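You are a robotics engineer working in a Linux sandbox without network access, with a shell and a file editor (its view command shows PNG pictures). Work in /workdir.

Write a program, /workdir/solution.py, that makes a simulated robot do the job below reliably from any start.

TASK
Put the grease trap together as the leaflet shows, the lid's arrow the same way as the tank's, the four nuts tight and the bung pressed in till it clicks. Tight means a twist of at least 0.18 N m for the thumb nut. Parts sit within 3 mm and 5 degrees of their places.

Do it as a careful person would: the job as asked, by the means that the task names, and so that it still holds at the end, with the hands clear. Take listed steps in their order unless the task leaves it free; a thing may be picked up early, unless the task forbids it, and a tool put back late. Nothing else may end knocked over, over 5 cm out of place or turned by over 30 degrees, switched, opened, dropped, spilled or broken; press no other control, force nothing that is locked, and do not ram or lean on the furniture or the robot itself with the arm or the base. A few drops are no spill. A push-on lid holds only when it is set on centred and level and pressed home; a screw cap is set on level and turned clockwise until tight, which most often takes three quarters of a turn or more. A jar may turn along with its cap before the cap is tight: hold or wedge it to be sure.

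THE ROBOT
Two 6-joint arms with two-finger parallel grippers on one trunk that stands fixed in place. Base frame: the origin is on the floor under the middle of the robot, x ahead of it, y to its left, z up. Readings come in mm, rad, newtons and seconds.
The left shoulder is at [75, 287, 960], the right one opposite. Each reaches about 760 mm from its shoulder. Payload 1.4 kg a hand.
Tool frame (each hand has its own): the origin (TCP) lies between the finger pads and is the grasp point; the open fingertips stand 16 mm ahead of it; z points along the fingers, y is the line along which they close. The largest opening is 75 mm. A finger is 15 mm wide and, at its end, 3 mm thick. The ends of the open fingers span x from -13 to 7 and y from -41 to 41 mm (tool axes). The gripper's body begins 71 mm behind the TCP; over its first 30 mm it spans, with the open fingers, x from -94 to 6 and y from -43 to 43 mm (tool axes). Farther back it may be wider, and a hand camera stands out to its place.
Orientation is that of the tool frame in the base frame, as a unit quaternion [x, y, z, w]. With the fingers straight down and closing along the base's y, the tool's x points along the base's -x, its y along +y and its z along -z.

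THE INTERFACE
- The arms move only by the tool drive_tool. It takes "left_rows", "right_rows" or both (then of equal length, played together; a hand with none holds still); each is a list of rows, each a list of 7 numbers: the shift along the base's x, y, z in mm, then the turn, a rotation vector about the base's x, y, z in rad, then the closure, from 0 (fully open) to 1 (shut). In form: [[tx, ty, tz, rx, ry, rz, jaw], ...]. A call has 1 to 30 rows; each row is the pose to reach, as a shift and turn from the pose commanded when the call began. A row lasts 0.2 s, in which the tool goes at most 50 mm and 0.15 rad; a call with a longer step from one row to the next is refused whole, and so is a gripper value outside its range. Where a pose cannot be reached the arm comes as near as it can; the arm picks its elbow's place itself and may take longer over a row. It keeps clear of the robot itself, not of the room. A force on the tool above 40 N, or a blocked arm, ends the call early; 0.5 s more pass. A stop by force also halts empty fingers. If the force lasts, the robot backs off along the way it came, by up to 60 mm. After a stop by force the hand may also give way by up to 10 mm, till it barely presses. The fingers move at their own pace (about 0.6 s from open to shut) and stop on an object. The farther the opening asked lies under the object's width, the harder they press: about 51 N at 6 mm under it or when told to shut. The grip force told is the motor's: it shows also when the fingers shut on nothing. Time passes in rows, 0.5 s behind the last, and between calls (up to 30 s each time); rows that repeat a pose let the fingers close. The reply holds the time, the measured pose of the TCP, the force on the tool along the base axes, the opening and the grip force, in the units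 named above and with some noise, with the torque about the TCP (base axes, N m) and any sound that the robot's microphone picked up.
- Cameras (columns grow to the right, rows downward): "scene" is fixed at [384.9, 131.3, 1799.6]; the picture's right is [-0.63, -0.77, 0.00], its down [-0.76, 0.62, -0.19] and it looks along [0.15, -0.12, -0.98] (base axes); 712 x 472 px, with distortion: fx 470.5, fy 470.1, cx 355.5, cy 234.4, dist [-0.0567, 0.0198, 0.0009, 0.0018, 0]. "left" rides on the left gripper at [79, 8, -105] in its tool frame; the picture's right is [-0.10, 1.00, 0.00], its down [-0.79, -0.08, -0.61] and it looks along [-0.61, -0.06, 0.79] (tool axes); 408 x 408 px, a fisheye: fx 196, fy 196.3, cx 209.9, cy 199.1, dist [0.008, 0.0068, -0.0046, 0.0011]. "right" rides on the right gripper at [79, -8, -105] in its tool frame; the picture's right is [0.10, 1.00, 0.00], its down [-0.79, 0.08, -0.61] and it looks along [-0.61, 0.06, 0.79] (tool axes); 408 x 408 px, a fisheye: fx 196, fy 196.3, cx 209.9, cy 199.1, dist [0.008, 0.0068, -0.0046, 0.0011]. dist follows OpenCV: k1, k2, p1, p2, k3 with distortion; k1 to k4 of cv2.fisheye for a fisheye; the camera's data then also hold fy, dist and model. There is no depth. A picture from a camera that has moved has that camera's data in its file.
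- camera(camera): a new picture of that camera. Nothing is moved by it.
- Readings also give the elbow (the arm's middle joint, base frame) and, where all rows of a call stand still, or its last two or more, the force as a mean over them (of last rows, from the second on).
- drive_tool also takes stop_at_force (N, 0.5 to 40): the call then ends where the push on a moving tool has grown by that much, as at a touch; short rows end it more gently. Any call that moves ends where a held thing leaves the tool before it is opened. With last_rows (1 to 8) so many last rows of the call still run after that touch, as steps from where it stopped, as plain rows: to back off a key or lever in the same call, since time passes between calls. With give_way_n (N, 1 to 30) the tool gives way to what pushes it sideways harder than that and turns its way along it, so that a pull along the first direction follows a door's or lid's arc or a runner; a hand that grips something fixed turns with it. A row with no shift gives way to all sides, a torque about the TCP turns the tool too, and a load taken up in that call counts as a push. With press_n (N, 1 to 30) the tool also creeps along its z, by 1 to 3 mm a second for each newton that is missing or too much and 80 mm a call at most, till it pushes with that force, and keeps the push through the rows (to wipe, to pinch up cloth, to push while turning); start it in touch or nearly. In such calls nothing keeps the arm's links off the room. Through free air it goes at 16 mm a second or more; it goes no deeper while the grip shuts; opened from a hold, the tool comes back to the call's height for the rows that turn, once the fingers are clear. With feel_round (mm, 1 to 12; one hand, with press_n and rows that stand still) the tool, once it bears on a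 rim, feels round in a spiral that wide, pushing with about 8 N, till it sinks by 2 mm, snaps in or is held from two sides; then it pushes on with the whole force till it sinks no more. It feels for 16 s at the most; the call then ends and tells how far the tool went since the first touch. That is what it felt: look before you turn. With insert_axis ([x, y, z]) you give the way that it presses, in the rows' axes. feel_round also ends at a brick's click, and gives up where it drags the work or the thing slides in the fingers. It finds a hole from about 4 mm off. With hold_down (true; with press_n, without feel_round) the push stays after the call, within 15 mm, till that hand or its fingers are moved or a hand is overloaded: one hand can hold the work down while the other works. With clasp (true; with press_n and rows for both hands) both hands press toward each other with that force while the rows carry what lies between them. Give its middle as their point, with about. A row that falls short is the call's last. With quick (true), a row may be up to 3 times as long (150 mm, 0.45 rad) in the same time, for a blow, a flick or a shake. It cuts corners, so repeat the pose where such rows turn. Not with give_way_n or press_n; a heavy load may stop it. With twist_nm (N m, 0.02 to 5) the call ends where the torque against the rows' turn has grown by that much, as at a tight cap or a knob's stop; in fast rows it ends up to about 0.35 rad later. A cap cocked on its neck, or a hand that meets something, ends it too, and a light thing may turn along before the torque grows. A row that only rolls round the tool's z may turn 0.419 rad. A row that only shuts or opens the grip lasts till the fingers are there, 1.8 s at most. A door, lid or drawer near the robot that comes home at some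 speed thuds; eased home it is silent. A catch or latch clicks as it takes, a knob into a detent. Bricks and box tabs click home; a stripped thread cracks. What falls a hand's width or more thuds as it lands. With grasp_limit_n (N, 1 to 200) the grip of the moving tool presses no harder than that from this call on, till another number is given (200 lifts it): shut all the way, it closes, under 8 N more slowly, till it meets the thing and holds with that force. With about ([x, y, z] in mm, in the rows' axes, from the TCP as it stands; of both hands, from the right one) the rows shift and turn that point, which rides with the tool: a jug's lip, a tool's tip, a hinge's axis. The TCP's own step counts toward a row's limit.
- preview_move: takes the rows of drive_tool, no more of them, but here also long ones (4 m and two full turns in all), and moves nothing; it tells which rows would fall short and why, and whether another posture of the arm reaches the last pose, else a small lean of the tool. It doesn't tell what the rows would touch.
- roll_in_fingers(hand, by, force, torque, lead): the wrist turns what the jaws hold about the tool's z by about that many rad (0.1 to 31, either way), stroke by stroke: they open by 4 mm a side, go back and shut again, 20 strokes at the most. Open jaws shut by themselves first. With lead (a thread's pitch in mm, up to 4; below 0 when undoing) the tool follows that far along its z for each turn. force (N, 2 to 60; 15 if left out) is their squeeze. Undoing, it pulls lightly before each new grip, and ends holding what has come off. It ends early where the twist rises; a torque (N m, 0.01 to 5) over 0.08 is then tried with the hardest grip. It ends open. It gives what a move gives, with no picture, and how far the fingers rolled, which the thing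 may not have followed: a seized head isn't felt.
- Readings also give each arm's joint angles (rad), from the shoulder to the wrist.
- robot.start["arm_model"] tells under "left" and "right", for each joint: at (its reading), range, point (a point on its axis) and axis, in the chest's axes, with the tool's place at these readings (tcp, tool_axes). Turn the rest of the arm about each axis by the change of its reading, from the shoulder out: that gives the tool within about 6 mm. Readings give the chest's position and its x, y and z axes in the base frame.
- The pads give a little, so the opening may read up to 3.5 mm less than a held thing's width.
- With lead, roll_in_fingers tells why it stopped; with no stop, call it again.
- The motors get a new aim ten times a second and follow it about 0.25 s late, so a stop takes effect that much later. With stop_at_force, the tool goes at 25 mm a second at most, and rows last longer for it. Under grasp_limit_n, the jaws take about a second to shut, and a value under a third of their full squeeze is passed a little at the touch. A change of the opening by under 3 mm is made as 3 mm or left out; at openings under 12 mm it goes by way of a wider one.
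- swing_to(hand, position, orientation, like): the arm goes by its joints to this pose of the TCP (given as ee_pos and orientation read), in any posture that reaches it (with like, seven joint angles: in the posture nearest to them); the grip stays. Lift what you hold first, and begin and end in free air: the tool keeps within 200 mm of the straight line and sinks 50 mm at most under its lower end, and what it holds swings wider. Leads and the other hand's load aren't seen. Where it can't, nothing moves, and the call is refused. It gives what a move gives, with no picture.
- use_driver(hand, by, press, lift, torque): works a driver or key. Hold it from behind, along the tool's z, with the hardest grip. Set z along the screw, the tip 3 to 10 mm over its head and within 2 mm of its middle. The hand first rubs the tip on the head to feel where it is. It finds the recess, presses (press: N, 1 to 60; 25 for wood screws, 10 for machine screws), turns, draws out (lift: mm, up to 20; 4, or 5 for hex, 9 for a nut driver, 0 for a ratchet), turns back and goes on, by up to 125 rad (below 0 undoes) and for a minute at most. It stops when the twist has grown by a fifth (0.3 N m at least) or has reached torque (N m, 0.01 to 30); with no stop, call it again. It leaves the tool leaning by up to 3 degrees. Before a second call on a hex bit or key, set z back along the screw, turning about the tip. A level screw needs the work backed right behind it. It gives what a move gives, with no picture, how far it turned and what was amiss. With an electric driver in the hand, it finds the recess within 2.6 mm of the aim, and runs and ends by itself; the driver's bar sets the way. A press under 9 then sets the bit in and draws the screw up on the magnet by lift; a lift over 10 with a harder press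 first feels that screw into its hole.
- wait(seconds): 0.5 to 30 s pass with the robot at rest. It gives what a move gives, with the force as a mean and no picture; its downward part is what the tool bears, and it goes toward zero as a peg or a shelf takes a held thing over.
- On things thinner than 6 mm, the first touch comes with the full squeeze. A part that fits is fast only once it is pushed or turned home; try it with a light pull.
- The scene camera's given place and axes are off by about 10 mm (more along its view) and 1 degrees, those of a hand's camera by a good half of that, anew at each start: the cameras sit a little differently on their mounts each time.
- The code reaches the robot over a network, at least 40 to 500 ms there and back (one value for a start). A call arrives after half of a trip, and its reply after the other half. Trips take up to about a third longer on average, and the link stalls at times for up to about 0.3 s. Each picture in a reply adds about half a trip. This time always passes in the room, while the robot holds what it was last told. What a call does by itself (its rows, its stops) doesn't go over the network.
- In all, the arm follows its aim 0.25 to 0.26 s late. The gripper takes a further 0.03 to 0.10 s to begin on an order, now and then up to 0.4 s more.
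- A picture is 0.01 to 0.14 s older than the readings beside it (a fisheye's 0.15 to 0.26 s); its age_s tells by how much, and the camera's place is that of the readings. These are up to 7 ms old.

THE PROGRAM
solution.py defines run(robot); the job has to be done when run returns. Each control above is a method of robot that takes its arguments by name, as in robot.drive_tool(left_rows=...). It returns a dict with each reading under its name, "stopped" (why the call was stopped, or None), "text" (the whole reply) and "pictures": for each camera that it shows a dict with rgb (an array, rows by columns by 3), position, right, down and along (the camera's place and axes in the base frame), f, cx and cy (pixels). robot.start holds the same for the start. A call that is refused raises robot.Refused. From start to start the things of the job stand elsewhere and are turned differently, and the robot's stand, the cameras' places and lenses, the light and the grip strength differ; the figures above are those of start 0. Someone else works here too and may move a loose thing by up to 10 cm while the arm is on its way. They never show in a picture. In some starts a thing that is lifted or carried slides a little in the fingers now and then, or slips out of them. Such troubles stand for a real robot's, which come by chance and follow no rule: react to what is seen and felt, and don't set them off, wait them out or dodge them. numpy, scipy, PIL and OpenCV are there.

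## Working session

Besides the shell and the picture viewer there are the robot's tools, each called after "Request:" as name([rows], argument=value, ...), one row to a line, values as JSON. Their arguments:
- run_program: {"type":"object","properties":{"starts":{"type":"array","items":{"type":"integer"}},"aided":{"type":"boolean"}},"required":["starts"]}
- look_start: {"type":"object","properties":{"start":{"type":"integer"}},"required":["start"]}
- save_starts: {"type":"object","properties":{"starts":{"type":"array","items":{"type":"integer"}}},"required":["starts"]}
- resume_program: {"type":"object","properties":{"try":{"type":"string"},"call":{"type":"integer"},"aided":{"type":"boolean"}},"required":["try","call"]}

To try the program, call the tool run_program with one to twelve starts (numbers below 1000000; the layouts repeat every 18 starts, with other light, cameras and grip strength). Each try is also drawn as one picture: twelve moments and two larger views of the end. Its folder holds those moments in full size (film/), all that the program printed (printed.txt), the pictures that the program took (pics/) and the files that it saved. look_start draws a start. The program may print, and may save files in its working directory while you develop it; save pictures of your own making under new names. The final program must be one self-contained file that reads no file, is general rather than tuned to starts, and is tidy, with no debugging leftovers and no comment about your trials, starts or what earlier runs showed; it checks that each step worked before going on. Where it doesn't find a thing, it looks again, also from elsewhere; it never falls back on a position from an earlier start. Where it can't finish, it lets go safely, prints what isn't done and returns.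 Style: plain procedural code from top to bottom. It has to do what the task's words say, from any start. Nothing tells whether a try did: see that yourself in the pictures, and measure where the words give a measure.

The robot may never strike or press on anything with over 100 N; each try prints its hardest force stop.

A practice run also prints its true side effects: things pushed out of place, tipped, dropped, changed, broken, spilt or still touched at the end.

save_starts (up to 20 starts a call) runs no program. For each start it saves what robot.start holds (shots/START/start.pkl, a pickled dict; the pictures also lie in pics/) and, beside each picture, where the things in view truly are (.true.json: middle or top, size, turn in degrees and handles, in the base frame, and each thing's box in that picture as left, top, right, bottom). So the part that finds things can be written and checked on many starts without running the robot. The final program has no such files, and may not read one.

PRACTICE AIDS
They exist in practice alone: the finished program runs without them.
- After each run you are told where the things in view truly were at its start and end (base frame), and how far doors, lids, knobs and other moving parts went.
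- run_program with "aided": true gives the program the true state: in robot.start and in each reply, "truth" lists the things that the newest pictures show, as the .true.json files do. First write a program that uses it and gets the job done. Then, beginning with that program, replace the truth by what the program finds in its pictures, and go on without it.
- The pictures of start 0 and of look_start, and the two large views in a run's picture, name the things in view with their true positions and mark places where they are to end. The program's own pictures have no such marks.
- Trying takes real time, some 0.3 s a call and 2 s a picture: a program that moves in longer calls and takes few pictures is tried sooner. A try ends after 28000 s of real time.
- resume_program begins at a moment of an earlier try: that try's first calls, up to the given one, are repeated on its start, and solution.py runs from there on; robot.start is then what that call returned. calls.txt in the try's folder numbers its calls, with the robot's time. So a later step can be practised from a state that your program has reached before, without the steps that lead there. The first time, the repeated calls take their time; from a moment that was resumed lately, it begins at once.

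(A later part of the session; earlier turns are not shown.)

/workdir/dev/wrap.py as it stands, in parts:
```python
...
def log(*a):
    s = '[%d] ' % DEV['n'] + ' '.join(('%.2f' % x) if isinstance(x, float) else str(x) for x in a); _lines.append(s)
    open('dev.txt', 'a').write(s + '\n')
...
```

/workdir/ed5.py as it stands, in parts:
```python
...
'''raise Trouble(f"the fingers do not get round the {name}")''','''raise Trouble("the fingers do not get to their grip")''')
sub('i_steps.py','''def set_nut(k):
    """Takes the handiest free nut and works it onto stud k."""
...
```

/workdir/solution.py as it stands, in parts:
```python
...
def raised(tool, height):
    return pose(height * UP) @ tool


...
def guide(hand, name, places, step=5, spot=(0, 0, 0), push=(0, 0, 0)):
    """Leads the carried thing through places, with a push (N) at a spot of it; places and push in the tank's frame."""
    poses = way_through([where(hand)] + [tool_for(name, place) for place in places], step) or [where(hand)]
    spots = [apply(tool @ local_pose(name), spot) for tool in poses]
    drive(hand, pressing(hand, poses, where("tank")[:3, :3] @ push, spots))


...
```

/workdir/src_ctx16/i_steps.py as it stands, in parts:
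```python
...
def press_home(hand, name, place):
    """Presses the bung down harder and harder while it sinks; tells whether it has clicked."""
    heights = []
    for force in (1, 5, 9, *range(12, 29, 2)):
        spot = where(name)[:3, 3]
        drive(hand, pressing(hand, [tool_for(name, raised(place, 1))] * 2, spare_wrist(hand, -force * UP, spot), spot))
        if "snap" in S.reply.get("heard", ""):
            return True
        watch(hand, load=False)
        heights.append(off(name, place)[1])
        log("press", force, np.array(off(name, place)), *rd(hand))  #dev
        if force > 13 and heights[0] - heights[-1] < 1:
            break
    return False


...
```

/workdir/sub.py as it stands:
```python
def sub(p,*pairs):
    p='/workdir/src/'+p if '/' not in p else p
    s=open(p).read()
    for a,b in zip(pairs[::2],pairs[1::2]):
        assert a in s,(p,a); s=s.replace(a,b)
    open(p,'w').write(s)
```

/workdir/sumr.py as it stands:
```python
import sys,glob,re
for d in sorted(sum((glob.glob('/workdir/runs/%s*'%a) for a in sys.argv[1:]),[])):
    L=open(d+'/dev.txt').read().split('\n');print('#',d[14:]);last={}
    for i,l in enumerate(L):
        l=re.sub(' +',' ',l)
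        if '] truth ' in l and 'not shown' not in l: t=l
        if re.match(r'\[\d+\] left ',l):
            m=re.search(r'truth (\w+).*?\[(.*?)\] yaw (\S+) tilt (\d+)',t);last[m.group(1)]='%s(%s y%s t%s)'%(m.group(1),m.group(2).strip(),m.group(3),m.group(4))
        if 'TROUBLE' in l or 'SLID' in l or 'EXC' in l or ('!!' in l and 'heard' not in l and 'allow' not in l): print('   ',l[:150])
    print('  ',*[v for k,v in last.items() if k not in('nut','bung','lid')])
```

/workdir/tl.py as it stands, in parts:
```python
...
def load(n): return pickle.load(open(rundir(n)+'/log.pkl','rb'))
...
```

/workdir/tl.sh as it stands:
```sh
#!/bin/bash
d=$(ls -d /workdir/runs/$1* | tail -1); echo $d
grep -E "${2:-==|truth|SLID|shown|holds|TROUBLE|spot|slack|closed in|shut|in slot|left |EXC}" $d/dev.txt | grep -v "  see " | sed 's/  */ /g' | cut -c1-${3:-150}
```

```bash
cd /workdir; python3 sumr.py 087 | cut -c1-260; ./tl.sh 087_start247 "." 200 | grep -n "" | awk -F: '{print}' | grep -A60 "done near left nut" | cut -d: -f2- | cut -c1-200 | grep -v "load "
```

```text
# 087_start241
   screen(-35.4 -0.2 18. y0.00 t0) baffle(9.8 -1.8 18. y0.00 t0) weir(55.9 0.2 18. y0.00 t0) strainer(-72.9 0.4 18. y180.00 t0) pipe(84.2 0.6 18. y-15.00 t0)
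# 087_start242
    [151] TROUBLE strainer the strainer has moved
   screen(-35.5 -0.3 18. y0.00 t0) baffle(9.9 0.9 18. y1.00 t0) weir(54.7 -0.2 18. y0.00 t0) strainer(-73.1 -0. 18. y180.00 t0) pipe(84.4 1. 18. y-29.00 t0)
# 087_start243
    [507] TROUBLE far right nut the nut 3 has moved
    [880] TROUBLE near left nut the nut 3 stood too near the tank
   screen(-35.9 -1.2 18. y0.00 t0) baffle(10. -0.9 18. y0.00 t0) weir(55.1 0.5 18. y0.00 t0) strainer(-73.5 -1. 18. y-1.00 t0) pipe(84.5 -0.1 18. y-31.00 t0)
# 087_start244
   screen(-34.8 -1.1 18. y0.00 t0) baffle(10. 0.7 18. y0.00 t0) weir(54.7 1.1 18. y0.00 t0) strainer(-72.3 -0.6 18. y180.00 t0) pipe(84.4 0.5 18. y-15.00 t0)
# 087_start245
    [112] SLID [-0.1 2.2 -5.7 1. -0.1 -0.2]
    [150] SLID [ 1.4 -1.2 -6.8 -0.5 -1.6 0.7]
   screen(-35. 0.8 18. y0.00 t0) baffle(10. 0.5 18. y0.00 t0) weir(55. -0.9 18. y0.00 t0) strainer(-72.1 -0.2 18. y0.00 t0) pipe(84.1 0.6 18. y105.00 t0)
# 087_start246
   screen(-35.5 -0.3 18. y0.00 t0) baffle(9.9 0.9 18. y0.00 t0) weir(55.3 0.6 18. y0.00 t0) strainer(-72.5 0.8 18. y180.00 t0) pipe(83.7 0.2 18. y-30.00 t0)
# 087_start247
    [24] !! stopped in row 5 (left hand): the held thing left the tool; the commanded pose is now the measured one
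    [24] TROUBLE screen the left arm was stopped: stopped in row 5 (left hand): the held thing left the tool; the commanded pose is now the measured one
    [37] TROUBLE in recover screen the screen is not to be seen
    [67] SLID [ -0.1 -20.2 -3. -0.3 -0. 0.1]
    [474] !! stopped in row 10 (left hand): the held thing left the tool; the commanded pose is now the measured one
    [474] TROUBLE far left nut the left arm was stopped: stopped in row 10 (left hand): the held thing left the tool; the commanded pose is now the measur
    [554] TROUBLE far right nut the nut is not in the fingers
    [931] SLID [-0.2 0.3 -2.8 0.2 0.1 -0. ]
    [966] !! stopped in row 2 (left hand): the force on the tool passed its limit at 40 N (the readings are from after the stop); the commanded pose is no
    [966] TROUBLE bung the left arm was stopped: stopped in row 2 (left hand): the force on the tool passed its limit at 40 N (the readings are from after
   screen(-35.4 -1.6 18. y0.00 t0) baffle(9.9 -0.3 18. y0.00 t0) weir(55.2 0.9 18. y0.00 t0) strainer(-72.9 0.4 18. y180.00 t0) pipe(83.5 -0.1 18. y-15.00 t0)
# 087_start248
   screen(-35.8 -0.7 18. y0.00 t0) baffle(9.2 -0.6 18. y0.00 t0) weir(54.4 0.9 18. y1.00 t0) strainer(-73.6 -0.4 18. y180.00 t0) pipe(83.6 0.4 18. y31.00 t0)
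# 087_start249
    [223] TROUBLE centring the strainer the strainer stands aside of its place
    [247] TROUBLE centring the strainer the strainer stands aside of its place
   screen(-34.7 0.1 18. y0.00 t0) baffle(9.9 0.2 18. y0.00 t0) weir(55.1 1. 18. y0.00 t0) strainer(-72.8 -0.6 18. y180.00 t0) pipe(83.5 0. 18. y-16.00 t0)
# 087_start250
   screen(-35.4 -0.4 18. y0.00 t0) baffle(9.9 0.5 18. y0.00 t0) weir(54.6 -0.7 18. y0.00 t0) strainer(-73. 1.1 18. y181.00 t0) pipe(82.8 0.8 18. y-30.00 t0)
# 087_start251
    [214] TROUBLE centring the strainer the strainer stands aside of its place
   screen(-35.5 -1. 18. y0.00 t0) baffle(10.6 -1.3 18. y0.00 t0) weir(55.2 -0.1 18. y1.00 t0) strainer(-73. -1.1 18. y180.00 t0) pipe(84.2 -0.9 18. y-15.00 t0)
# 087_start252
    [201] !! stopped in row 5 (right hand): the held thing left the tool; the commanded pose is now the measured one
    [201] TROUBLE strainer the right arm was stopped: stopped in row 5 (right hand): the held thing left the tool; the commanded pose is now the measured 
    [229] SLID [ 1.1 -0.3 -3.2 -0.1 -1.1 -0. ]
    [280] TROUBLE centring the strainer the strainer stands aside of its place
    [303] TROUBLE centring the strainer the strainer stands aside of its place
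    [326] TROUBLE centring the strainer the strainer stands aside of its place
    [351] TROUBLE centring the strainer the strainer stands aside of its place
   screen(-35.9 -1.2 18. y0.00 t0) baffle(9.4 1.2 18. y0.00 t0) weir(54.1 0.7 18. y0.00 t0) strainer(-74.1 1.2 18. y0.00 t0) pipe(83.7 1. 18. y-30.00 t0)
[912] == done near left nut t=1367 real=1281
[912] plan bung 15.64 left lean 0.0 [ 0. 0. 17.8] 0.00 take reach/room 92 5.30 short 0 leave reach/room [37, 25] 5.60
[914] crept 1.92
[918] truth bung [ 116.6 -145.6 0.5] yaw 0.00 tilt 0 | belief [ 115. -146.6 0.7] yaw -0.2 tilt 0.1
[920] closing in [ 2.5 -1.1 1.9 0. 0.4 -0.2] F [ 0. -0.2 1.8] T [2. 0. 2.] open 36.20 grip 0.20 lag [-1.7 12.6 5.5 -6. -1. -5.1]
[924] closing in [-0.1 -0.8 -0.8 -0.2 -0.6 0.4] F [-0.2 -0.1 -1. ] T [3. 0. 1.] open 36.20 grip 0.10 lag [ 2.2 -20.5 -2.3 -0.6 -1.6 -1.4]
[924] closed in [-0.1 -0.8 -0.8 -0.2 -0.6 0.4]
[924] == round bung t=1382 real=1291
[925] shut F [ 3.5 -0.4 -0.7] T [-4. 3. 0.] open 14.60 grip 59.40 lag [ 2.1 -14.1 -3. 4.8 -1.9 -2.7]
[926] lifted 0.00 22.98 [ 1.6 -0.9 3. 0.1 0.1 0.2] F [ 0.7 0.4 -2.4] T [ 3. -5. -4.] open 14.60 grip 58.60 lag [ -1.5 -14.5 -21.3 16.2 -0.1 2.4]
[928] truth bung [ 115.9 -146.3 34.5] yaw 0.00 tilt 0 | belief [ 115.2 -148. 33.8] yaw -105.8 tilt 0.7
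[928] == took bung t=1386 real=1295
[931] SLID [-0.2 0.3 -2.8 0.2 0.1 -0. ]
[931] truth bung [ 78.5 -2. 142.5] yaw 106.00 tilt 2 | belief [ 77.6 -2.3 140.8] yaw 0.6 tilt 0.6
[931] holds 5.19 [-0.7 0.9 22.9] 7.32 7.93
[931] truth bung [ 78.5 -2. 142.5] yaw 106.00 tilt 2 | belief [ 77.6 -2.3 140.8] yaw 0.6 tilt 0.6
[933] truth bung [ 79.2 -1.4 121.5] yaw 106.00 tilt 1 | belief [ 77.6 -2.1 119.2] yaw -0.1 tilt 0.6
[938] truth bung [ 80.6 -1.4 123.5] yaw 106.00 tilt 1 | belief [ 78.2 -2.6 120.3] yaw 0.2 tilt 0.4
[943] truth bung [ 77.7 -2.7 118.5] yaw 105.00 tilt 1 | belief [ 76.8 -3.1 116.1] yaw -0.6 tilt 0.7
[948] truth bung [ 80. 0.7 124.5] yaw 105.00 tilt 1 | belief [ 79.4 -0.3 122.2] yaw -1.1 tilt 0.7
[950] truth bung [ 79.9 -0.7 122.5] yaw 106.00 tilt 1 | belief [ 79. -1. 120.] yaw 0.2 tilt 0.2
[952] truth bung [ 82.9 2.1 122.5] yaw 106.00 tilt 1 | belief [ 80.8 0.4 119.8] yaw 0.1 tilt 0.5
[956] truth bung [ 82.1 1.4 119.5] yaw 105.00 tilt 1 | belief [ 81.1 0.8 117. ] yaw -1.0 tilt 0.3
[961] truth bung [ 82.1 1.4 121.5] yaw 107.00 tilt 1 | belief [ 81. 1.2 118.6] yaw 0.7 tilt 0.1
[965] truth bung [ 81.3 -0.7 121.5] yaw 105.00 tilt 1 | belief [ 79.9 -0.8 119. ] yaw -0.5 tilt 0.2
[965] seat [0.8 5.2 0. ]
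[966] !! stopped in row 2 (left hand): the force on the tool passed its limit at 40 N (the readings are from after the stop); the commanded pose is now the measured one
[966] TROUBLE bung the left arm was stopped: stopped in row 2 (left hand): the force on the tool passed its limit at 40 N (the readings are from after the stop); the commanded pose is now the measured
[966] == trouble bung t=1419 real=1334
[967] holds 5.19 [-0.7 0.9 22.9] 7.33 7.94
[971] truth bung [ 80. 0.7 149.5] yaw 106.00 tilt 1 | belief [ 79.1 -0.2 146.9] yaw -0.0 tilt 0.2
[973] truth bung [ 79.9 -0.7 122.5] yaw 106.00 tilt 1 | belief [ 78.7 -1.5 120.7] yaw -0.2 tilt 0.5
[978] truth bung [ 82.1 1.4 129.5] yaw 106.00 tilt 1 | belief [ 79.9 0.8 127.3] yaw 0.4 tilt 0.8
[980] truth bung [ 82.1 1.4 125.5] yaw 106.00 tilt 1 | belief [ 80.4 0.5 124.4] yaw 0.3 tilt 0.3
[985] truth bung [ 81.4 0.7 124.5] yaw 105.00 tilt 1 | belief [ 80.3 -0.2 122.9] yaw -1.2 tilt 0.3
[987] truth bung [ 79.9 -0.7 118.5] yaw 106.00 tilt 1 | belief [ 79.1 -1.8 116.2] yaw -0.2 tilt 0.5
[989] truth bung [ 79.9 -0.7 118.5] yaw 106.00 tilt 1 | belief [ 78.9 -1.4 115.7] yaw 0.1 tilt 0.6
[992] truth bung [ 81.4 0.7 122.5] yaw 106.00 tilt 1 | belief [ 80. -0.3 119.8] yaw 0.1 tilt 0.1
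[992] seat [0.3 6. 0. ]
```

```bash
cd /workdir && ./tl.sh 087_start247 "." 200 | grep -v "load " | sed -n '/^\[992\]/,$p' | head -30; cat > s76.py <<'E'
import pickle,sys,numpy as np
np.set_printoptions(precision=3,suppress=True,linewidth=200)
L=pickle.load(open('runs/'+sys.argv[1]+'/log.pkl','rb'));h=sys.argv[2]
for c in L['calls']:
    if int(sys.argv[3])<=c['n']<=int(sys.argv[4]):
        o=c['out']
        rows=c['k'].get(h+'_rows')
        print(c['n'],c['name'],o.get('time_s'),o.get(h+'_ee_pos'),o.get(h+'_joint angles'),o.get(h+'_contact_force'),o.get(h+'_wrist_torque'),o.get('stopped'),o.get('heard'),None if rows is None else (len(rows),np.array(rows[-1])))
E
python3 s76.py 087_start247 left 950 1002
```

```text
[992] truth bung [ 81.4 0.7 122.5] yaw 106.00 tilt 1 | belief [ 80. -0.3 119.8] yaw 0.1 tilt 0.1
[992] seat [0.3 6. 0. ]
[994] truth bung [ 80.7 1.4 118.5] yaw 106.00 tilt 1 | belief [ 79.4 0.9 115.7] yaw -0.1 tilt 0.3
[994] press 1 [1.1 1.9 0. ] F [3.6 1.4 4.4] T [-1. 8. -3.] open 16.40 grip 59.40 lag [ 0.3 17.7 14.1 -4.7 2.9 -3.9]
[996] truth bung [ 80.7 1.4 117.5] yaw 106.00 tilt 1 | belief [ 79.5 0.7 114.6] yaw -0.0 tilt 0.4
[996] press 5 [0.9 0.8 0. ] F [-3. 0.3 5. ] T [ 6. 1. -4.] open 16.40 grip 59.20 lag [ 2.3 44.4 -4.4 15.3 12.9 6.5]
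[998] truth bung [ 80.7 1.4 117.5] yaw 106.00 tilt 1 | belief [ 79.9 0.3 114.4] yaw 0.0 tilt 0.4
[998] press 9 [0.4 0.6 0. ] F [-2.4 0.2 7.1] T [ 3. 0. -1.] open 16.40 grip 58.90 lag [-1.9 54.8 19.7 0.1 27.4 0.9]
[1000] truth bung [ 80.7 1.4 116.5] yaw 106.00 tilt 1 | belief [ 79.8 0.5 113.3] yaw 0.1 tilt 0.6
[1000] press 12 [ 0.7 -0.5 0. ] F [ 4.1 1. 10.4] T [-1. 13. -3.] open 16.40 grip 58.80 lag [ -2.6 54.8 30. 10.4 38.3 -12.5]
[1002] truth bung [ 80.7 1.4 115.5] yaw 106.00 tilt 1 | belief [ 79.7 0.5 112.5] yaw 0.0 tilt 0.3
[1002] press 14 [ 0.6 -1.3 0. ] F [-4.5 0.5 11.7] T [-4. 3. 1.] open 16.40 grip 58.90 lag [ -1.1 85. 18.4 11.4 44.1 -11.8]
[1004] truth bung [ 80.7 1.4 115.5] yaw 106.00 tilt 1 | belief [ 79.4 0.8 112.9] yaw 0.1 tilt 0.3
[1004] press 16 [ 1. -0.9 0. ] F [-2.4 -0.4 10.8] T [-2. 7. 4.] open 16.40 grip 59.20 lag [ -0. 72.6 29.6 12.4 53.6 -11.9]
[1006] truth bung [ 80.7 1.4 115.5] yaw 106.00 tilt 1 | belief [ 79.3 1. 113.1] yaw 0.0 tilt 0.2
[1006] press 18 [ 1.3 -0.7 0. ] F [ 1.8 0.4 13.2] T [-7. 7. 2.] open 16.40 grip 58.80 lag [ 1.8 75.1 39.3 13.2 59.5 -10.5]
[1008] truth bung [ 80.7 1.4 115.5] yaw 106.00 tilt 1 | belief [ 79.7 0.4 112.7] yaw -0.1 tilt 0.3
[1008] press 20 [ 0.6 -1.1 0. ] F [-0.4 -0.1 14.4] T [-4. 5. 1.] open 16.40 grip 59.10 lag [-0.5 84.5 45. 12.3 66.1 -8.4]
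[1010] truth bung [ 80.7 1.4 114.5] yaw 106.00 tilt 1 | belief [ 79.7 0.4 112.3] yaw -0.1 tilt 0.3
[1010] press 22 [ 0.5 -1.5 0. ] F [-1.6 0.4 15.9] T [-11. 8. -2.] open 16.40 grip 59.60 lag [-2.1 93.6 50.4 11.7 79.2 -8.8]
[1011] !! heard: snap
[1014] truth bung [ 80.7 1.4 112.5] yaw 106.00 tilt 1 | belief [ 79.9 -0.7 115.1] yaw -0.0 tilt 1.0
[1014] left True [0.8 1.3 1. ]
[1014] == done bung t=1452 real=1379
[1015] == done clearing the hands t=1456 real=1380
[1015] end real=1380
951 drive_tool 1409.3 [515.0, 323.4, 906.7] [-0.148, 0.754, 0.0, 1.08, 1.239, 1.552, 1.204] [3.0, 0.2, 0.5] [-0.04, 0.05, 0.04] None None (1, array([ 3.355, -0.787, -0.101,  0.004, -0.017, -0.021,  1.   ]))
953 drive_tool 1410.3 [515.3, 323.3, 906.2] [-0.148, 0.756, 0.0, 1.08, 1.236, 1.548, 1.194] [1.2, 0.2, -0.3] [0.05, 0.04, 0.02] None None (1, array([-1.23 ,  0.152, -2.356,  0.001,  0.006, -0.009,  1.   ]))
954 drive_tool 1411.0 [514.7, 323.5, 903.6] [-0.148, 0.761, 0.0, 1.08, 1.236, 1.55, 1.185] [-0.6, 0.5, 0.1] [0.02, -0.02, 0.04] None None (1, array([-1.139,  0.094, -2.9  ,  0.   ,  0.007, -0.011,  1.   ]))
955 drive_tool 1411.8 [514.5, 323.4, 903.6] [-0.148, 0.761, 0.0, 1.08, 1.237, 1.55, 1.185] [-1.8, 0.4, -0.3] [-0.02, 0.0, 0.02] None None (1, array([-0.194,  0.132,  1.162,  0.001, -0.002, -0.003,  1.   ]))
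957 drive_tool 1412.8 [514.6, 323.5, 905.0] [-0.15, 0.757, 0.0, 1.079, 1.239, 1.55, 1.194] [7.9, 0.7, 0.8] [0.04, 0.01, -0.07] None None (1, array([-0.791, -0.505, 13.434,  0.001, -0.015,  0.028,  1.   ]))
958 drive_tool 1413.5 [511.1, 323.3, 904.4] [-0.15, 0.757, 0.0, 1.082, 1.253, 1.553, 1.204] [0.8, -0.4, 0.1] [0.05, -0.02, -0.04] None None (1, array([-1.641, -0.253, -1.432, -0.002,  0.011,  0.008,  1.   ]))
959 drive_tool 1414.3 [512.7, 323.9, 907.1] [-0.15, 0.757, 0.0, 1.073, 1.257, 1.553, 1.21] [-5.7, -1.1, -1.1] [0.0, 0.0, -0.04] None None (1, array([ 3.53 ,  0.597,  2.266,  0.002, -0.011,  0.008,  1.   ]))
960 drive_tool 1415.1 [513.8, 323.3, 906.4] [-0.15, 0.757, 0.0, 1.077, 1.25, 1.55, 1.216] [-1.1, 0.4, -0.2] [0.03, -0.02, -0.04] None None (1, array([-0.014, -1.007, -0.884, -0.007,  0.003,  0.008,  1.   ]))
962 drive_tool 1416.0 [512.4, 324.2, 905.9] [-0.152, 0.757, 0.0, 1.077, 1.251, 1.55, 1.192] [2.4, 0.1, 0.8] [0.03, 0.06, 0.03] None None (1, array([ -2.988,   0.389, -10.934,  -0.   ,   0.024,  -0.036,   1.   ]))
963 drive_tool 1416.8 [512.1, 323.0, 905.7] [-0.148, 0.757, 0.0, 1.079, 1.251, 1.55, 1.194] [-0.7, 0.7, 0.0] [0.03, 0.0, 0.04] None None (1, array([ 0.088, -2.646,  0.904,  0.001, -0.002, -0.005,  1.   ]))
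964 drive_tool 1417.6 [512.0, 322.2, 905.5] [-0.147, 0.757, 0.0, 1.079, 1.251, 1.55, 1.196] [-2.5, -0.4, 0.4] [0.03, 0.0, -0.04] None None (1, array([ 0.634, -0.939,  0.725,  0.   , -0.001,  0.015,  1.   ]))
966 drive_tool 1418.8 [512.9, 325.8, 903.5] [-0.154, 0.754, 0.0, 1.091, 1.236, 1.553, 1.201] [0.1, -1.0, 1.3] [0.03, 0.01, 0.02] stopped in row 2 (left hand): the force on the tool passed its limit at 40 N (the readings are from after the stop); the commanded pose is now the measured one None (2, array([-2.844,  6.783, -7.068,  0.011,  0.003,  0.016,  1.   ]))
967 drive_tool 1420.2 [513.1, 326.3, 923.5] [-0.154, 0.75, 0.0, 1.019, 1.307, 1.555, 1.201] [-2.7, 0.2, -1.3] [-0.02, 0.0, 0.0] None None (4, array([ 0.82 ,  1.319, 24.616, -0.   , -0.007, -0.003,  1.   ]))
968 drive_tool 1421.0 [512.5, 323.7, 933.0] [-0.15, 0.754, 0.0, 0.976, 1.351, 1.553, 1.203] [-5.4, -0.4, -1.1] [-0.02, -0.07, -0.01] None None (1, array([-0.916, -6.208,  2.206, -0.011,  0.018, -0.005,  1.   ]))
969 swing_to 1421.8 [512.0, 323.2, 933.3] [-0.148, 0.754, 0.0, 0.974, 1.354, 1.553, 1.203] [-5.1, -0.3, -2.1] [0.05, -0.02, -0.04] None None None
972 drive_tool 1424.3 [511.5, 323.3, 906.6] [-0.15, 0.761, 0.0, 1.07, 1.264, 1.552, 1.203] [1.6, 0.7, 0.8] [0.01, 0.06, -0.03] None None (4, array([ -1.62 ,   1.682, -28.871,  -0.   ,   0.009,   0.009,   1.   ]))
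974 drive_tool 1425.5 [511.8, 323.8, 907.7] [-0.152, 0.752, 0.0, 1.079, 1.257, 1.552, 1.218] [0.9, 0.6, -0.5] [0.03, 0.01, -0.02] None None (1, array([ 2.669,  0.184, 15.46 ,  0.005, -0.034,  0.021,  1.   ]))
975 drive_tool 1426.2 [513.5, 322.4, 914.4] [-0.15, 0.737, 0.0, 1.082, 1.253, 1.546, 1.23] [5.7, 0.9, 0.8] [0.03, 0.03, -0.02] None None (1, array([ 0.803, -1.226,  4.896, -0.007, -0.011,  0.007,  1.   ]))
976 drive_tool 1427.0 [511.8, 323.2, 914.1] [-0.148, 0.737, 0.0, 1.082, 1.257, 1.552, 1.215] [4.4, 0.5, 0.0] [-0.07, 0.03, 0.0] None None (1, array([-1.658,  3.057, -2.261,  0.019,  0.005, -0.025,  1.   ]))
977 drive_tool 1427.8 [513.6, 324.3, 913.9] [-0.152, 0.742, 0.0, 1.073, 1.255, 1.552, 1.208] [-7.0, -2.2, -1.4] [0.03, -0.01, 0.05] None None (1, array([ 1.65 ,  0.128, -9.803, -0.003,  0.016, -0.008,  1.   ]))
979 drive_tool 1429.0 [513.3, 323.9, 910.5] [-0.152, 0.752, 0.0, 1.068, 1.258, 1.548, 1.204] [-8.8, -1.6, -1.7] [0.06, -0.06, 0.06] None None (1, array([-0.65 , -2.196, -2.898, -0.014,  0.006, -0.005,  1.   ]))
981 drive_tool 1430.1 [513.0, 323.8, 909.2] [-0.152, 0.757, 0.0, 1.065, 1.262, 1.548, 1.194] [-5.0, -0.3, -1.0] [0.01, -0.02, 0.02] None None (1, array([-0.805,  0.322, -1.517,  0.001,  0.004, -0.007,  1.   ]))
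982 drive_tool 1430.9 [512.8, 324.6, 909.4] [-0.154, 0.757, 0.0, 1.065, 1.26, 1.548, 1.19] [-3.6, 0.1, -0.4] [0.05, -0.02, 0.0] None None (1, array([-0.337,  0.256,  0.822,  0.001, -0.001, -0.006,  1.   ]))
983 drive_tool 1431.7 [513.0, 323.8, 909.2] [-0.15, 0.757, 0.0, 1.063, 1.26, 1.548, 1.183] [0.8, 0.2, 0.9] [0.03, 0.01, 0.04] None None (1, array([ 0.135, -2.286,  0.699,  0.001, -0.001, -0.004,  1.   ]))
984 drive_tool 1432.4 [513.1, 322.9, 909.1] [-0.148, 0.757, 0.0, 1.065, 1.26, 1.548, 1.183] [1.0, -0.1, 0.4] [0.03, 0.02, -0.01] None None (1, array([-0.377, -0.663, -3.666, -0.008,  0.008,  0.001,  1.   ]))
986 drive_tool 1434.4 [511.3, 324.3, 902.4] [-0.152, 0.759, 0.0, 1.087, 1.244, 1.55, 1.199] [1.1, 1.2, 1.2] [0.0, 0.04, -0.02] None None (5, array([-0.959,  5.246, -5.131,  0.013,  0.004,  0.036,  1.   ]))
988 drive_tool 1435.4 [511.4, 323.9, 903.6] [-0.152, 0.757, 0.0, 1.087, 1.246, 1.552, 1.204] [5.1, 0.6, -1.4] [-0.02, 0.02, -0.05] None None (1, array([ 4.543, -0.437, 14.654,  0.011, -0.032, -0.005,  1.   ]))
990 drive_tool 1436.3 [513.4, 323.3, 907.0] [-0.15, 0.75, 0.0, 1.084, 1.244, 1.552, 1.216] [0.8, 0.4, -1.2] [0.0, 0.01, -0.04] None None (1, array([ 0.215, -0.225,  4.496, -0.001, -0.009,  0.01 ,  1.   ]))
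991 drive_tool 1437.1 [512.5, 325.7, 907.7] [-0.155, 0.75, 0.0, 1.082, 1.248, 1.552, 1.201] [1.9, -0.2, 0.0] [-0.06, -0.01, 0.02] None None (1, array([-1.867,  4.315, -2.084,  0.   ,  0.005, -0.015,  1.   ]))
993 drive_tool 1438.3 [512.9, 326.1, 902.0] [-0.154, 0.754, 0.0, 1.1, 1.227, 1.553, 1.197] [3.6, 1.4, 4.4] [-0.01, 0.08, -0.03] None None (2, array([ -5.304,  -3.208, -24.094,  -0.007,   0.045,  -0.007,   1.   ]))
995 drive_tool 1439.5 [512.6, 325.5, 900.6] [-0.154, 0.754, 0.0, 1.103, 1.223, 1.555, 1.201] [-3.0, 0.3, 5.0] [0.06, 0.01, -0.04] None None (2, array([-1.897, -0.156, -8.506,  0.007,  0.031,  0.011,  1.   ]))
997 drive_tool 1440.6 [512.7, 325.9, 899.1] [-0.152, 0.764, 0.0, 1.089, 1.236, 1.559, 1.204] [-2.4, 0.2, 7.1] [0.03, 0.0, -0.01] None None (2, array([ -4.456,   4.044, -12.348,   0.014,   0.032,   0.   ,   1.   ]))
999 drive_tool 1442.0 [512.6, 326.0, 898.1] [-0.152, 0.754, 0.0, 1.114, 1.213, 1.559, 1.203] [4.1, 1.0, 10.4] [-0.01, 0.13, -0.03] None None (2, array([-6.292,  1.495, -3.6  ,  0.008,  0.012, -0.014,  1.   ]))
1001 drive_tool 1443.1 [512.6, 325.2, 896.1] [-0.15, 0.764, 0.0, 1.101, 1.223, 1.559, 1.201] [-4.5, 0.5, 11.7] [-0.04, 0.03, 0.01] None None (2, array([ -0.195,  -0.433, -12.021,   0.003,   0.029,  -0.004,   1.   ]))
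```

```bash
cd /workdir && grep -h -o "passed its limit at [0-9]* N" runs/*/printed.txt | sort | uniq -c; grep -l "passed its limit" runs/0[6-9]*/printed.txt | while read f; do echo $f $(grep "passed its limit" $f | cut -c1-130 | head -2); done
```

```text
     11 passed its limit at 40 N
      2 passed its limit at 41 N
      1 passed its limit at 43 N
      1 passed its limit at 45 N
      1 passed its limit at 47 N
      1 passed its limit at 48 N
runs/079_start219/printed.txt near left nut: the left arm was stopped: stopped in row 1 (left hand): the force on the tool passed its limit at 40 N (the reading
runs/087_start247/printed.txt bung: the left arm was stopped: stopped in row 2 (left hand): the force on the tool passed its limit at 40 N (the readings are fro
```

```bash
cd /workdir && ./tl.sh 087_start247 "." 200 | grep -v "load " | sed -n '1,60p' | cut -c1-190
```

```text
/workdir/runs/087_start247
[0] == done finding the kit t=0 real=17
[0] far 0 426.01
[0] == done bringing the tank within reach t=0 real=17
[0] plan screen -8.22 left lean 0.0 [ 0. -42. 75.] 72.00 take reach/room 16 5.90 short 24 leave reach/room [36, 72] -0.90
[4] plan screen -6.30 left lean 0.0 [ 0. -42. 75.] 72.00 take reach/room 24 6.10 short 24 leave reach/room [22, 65] -0.90
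[6] crept 1.88
[12] truth screen [289.6 25.3 0. ] yaw 0.00 tilt 0 | belief [291.4 24.3 -0.3] yaw -0.3 tilt 0.0
[14] closing in [ 3.1 2.7 0.4 -0.5 0.1 0.4] F [-0.4 -0.1 -0.4] T [ 1. -2. 2.] open 26.40 grip 0.10 lag [ -2.9 8.5 3.1 -16.7 -9. -9.6]
[17] closing in [ 0.6 -1.2 1.1 0. -0.3 -0.2] F [0.3 1. 0.7] T [-9. -2. -6.] open 26.40 grip 0.00 lag [ 5.8 5.7 2.7 -9.9 12.2 -12.9]
[21] closing in [ 0.9 0.1 0.1 -0.3 -0.5 0.3] F [-3.3 0.7 0.4] T [-7. -4. -3.] open 26.40 grip 0.10 lag [-2.7 2.9 0.4 2.3 11.6 1.1]
[21] closed in [ 0.9 0.1 0.1 -0.3 -0.5 0.3]
[21] == round screen t=34 real=85
[22] shut F [ 2.1 -1.6 -0.1] T [-2. 7. -2.] open 2.40 grip 58.80 lag [-2.9 2.4 -0.1 10.3 11.2 1.5]
[23] lifted 0.00 21.67 [3.9 0.4 1.4 0.1 0.3 0.2] F [-0.2 0.7 -2.6] T [-1. -1. 3.] open 2.40 grip 59.10 lag [ 1.7 -17.9 -15.6 13.4 -2.6 0.8]
[23] truth screen [289.6 25.3 0. ] yaw 0.00 tilt 0 | belief [292.1 25.3 21.8] yaw -0.4 tilt 0.2
[23] == took screen t=37 real=87
[24] !! stopped in row 5 (left hand): the held thing left the tool; the commanded pose is now the measured one
[24] TROUBLE screen the left arm was stopped: stopped in row 5 (left hand): the held thing left the tool; the commanded pose is now the measured one
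[24] == trouble screen t=39 real=89
[37] TROUBLE in recover screen the screen is not to be seen
[37] plan screen -6.65 left lean 0.0 [ 0. -42. 75.] 72.00 take reach/room 27 5.30 short 24 leave reach/room [15, 64] -0.90
[44] truth screen [292.2 0.4 0. ] yaw 0.00 tilt 3 | belief [294.7 20.9 -0.7] yaw 0.4 tilt 3.2
[46] closing in [ 0.7 2.1 0.1 -0.1 0. 0.6] F [-2.2 -0.1 1.7] T [2. 0. 5.] open 26.00 grip 0.10 lag [ -5.6 18.6 4.1 -5. -10.1 -3. ]
[48] closing in [3. 0.6 0.3 0.1 0.4 0.3] F [ 0.9 -2.1 0.1] T [-1. 4. -1.] open 26.00 grip 0.10 lag [ -4.4 11. 10.5 -17. -7.8 1.4]
[53] closing in [ 0.5 1.4 0.2 -0.6 -0. 0.6] F [ 0. -0.8 1. ] T [-7. -1. -1.] open 26.00 grip 0.10 lag [-3.5 6.2 19.4 -1.3 5.2 -6.5]
[57] closed in [ 1.7 0.2 -0.6 -0.2 0. 0.6]
[57] == round screen t=84 real=132
[58] shut F [ 2.7 -1.2 0.1] T [-8. 2. -1.] open 2.40 grip 59.00 lag [ 4.9 -20.8 -0.8 6.7 8.1 10.9]
[59] lifted 0.00 21.82 [ 4.3 -0.1 0.1 -0.2 0. 0.3] F [ 2.2 -1.5 -2.2] T [-1. 1. 3.] open 2.40 grip 59.00 lag [ -2.1 -24.7 -3.5 -0.7 -9.7 -2.6]
[59] truth screen [292.2 0.4 0. ] yaw 0.00 tilt 3 | belief [291.4 20. 23.5] yaw 0.5 tilt 0.8
[59] == took screen t=87 real=134
[67] truth screen [-18.2 -55.3 152. ] yaw -57.00 tilt 1 | belief [ -0.7 -43.5 155.2] yaw -57.9 tilt 1.0
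[67] shown 125 0.71 13.77
[67] guess screen [466.2 336.6 961.8] -100.42 131 0.44 -4.94
[67] guess screen [458. 338. 939.5] -100.42 127 0.48 -0.58
[67] guess screen [444.1 340.5 920.4] -100.42 130 0.57 6.52
[67] guess screen [425.5 343.9 906. ] -100.42 125 0.87 41.18
[67] guess screen [403.8 347.9 897.3] -100.42 125 0.87 41.32
[67] guess screen [380.6 352.1 895. ] -100.42 129 0.51 0.66
[67] guess screen [357.6 356.4 899.4] -100.42 115 0.46 -1.13
[67] guess screen [416.1 345.7 906.9] -100.46 125 0.48 -1.17
[67] guess screen [432.9 342.6 925.2] -100.46 132 0.47 -2.68
[67] guess screen [449.6 339.6 943.6] -100.46 132 0.50 0.81
[67] guess screen [466.4 336.6 961.9] -100.46 131 0.46 -3.95
[67] guess screen [483.1 333.6 980.2] -100.46 125 0.44 -4.58
[67] guess screen [499.8 330.5 998.5] -100.46 109 0.40 -9.56
[67] guess screen [ 516.6 327.5 1016.9] -100.46 80 0.43 -2.59
[67] guess screen [395. 349.5 900.9] -100.46 121 0.57 4.04
[67] guess screen [416.1 345.7 913.8] -100.46 119 0.51 0.59
[67] guess screen [437.1 341.9 926.7] -100.46 128 0.54 3.46
[67] guess screen [458.2 338. 939.6] -100.46 127 0.47 -1.34
[67] guess screen [479.2 334.2 952.6] -100.46 113 0.47 -2.42
[67] guess screen [500.3 330.3 965.5] -100.46 92 0.46 -1.33
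[67] guess screen [521.3 326.5 978.4] -100.46 84 0.49 -1.42
[67] guess screen [373.1 353.6 901. ] -100.46 119 0.55 3.96
[67] guess screen [396.8 349.2 907.5] -100.46 124 0.87 40.03
[67] guess screen [420.5 344.9 914. ] -100.46 125 0.87 38.20
[67] guess screen [444.3 340.5 920.6] -100.46 129 0.54 4.92
[67] guess screen [468. 336.2 927.1] -100.46 115 0.55 4.34
```

```bash
cd /workdir && python3 - <<'E'
from sub import sub
sub('i_steps.py','''    heights = []
    for force in (1, 5, 9, *range(12, 29, 2)):''','''    guide(hand, name, [raised(place, 1)], .6)
    heights = []
    for force in (1, 5, 9, *range(12, 29, 2)):''')
E
python3 build.py dev/full.py && python3 chk.py | grep -v "unused local"; grep -n -A16 "^def press_home" solution.py
```

```text
unused globals ['SIEVE', 'run', 'solid_table']
S never set set() S never read set()
lines 2211 longest 120 >125: 0
2176:def press_home(hand, name, place):
2177-    """Presses the bung down harder and harder while it sinks; tells whether it has clicked."""
2178-    guide(hand, name, [raised(place, 1)], .6)
2179-    heights = []
2180-    for force in (1, 5, 9, *range(12, 29, 2)):
2181-        spot = where(name)[:3, 3]
2182-        drive(hand, pressing(hand, [tool_for(name, raised(place, 1))] * 2, spare_wrist(hand, -force * UP, spot), spot))
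2183-        if "snap" in S.reply.get("heard", ""):
2184-            return True
2185-        watch(hand, load=False)
2186-        heights.append(off(name, place)[1])
2187-        log("press", force, np.array(off(name, place)), *rd(hand))  #dev
2188-        if force > 13 and heights[0] - heights[-1] < 1:
2189-            break
2190-    return False
2191-
2192-
```

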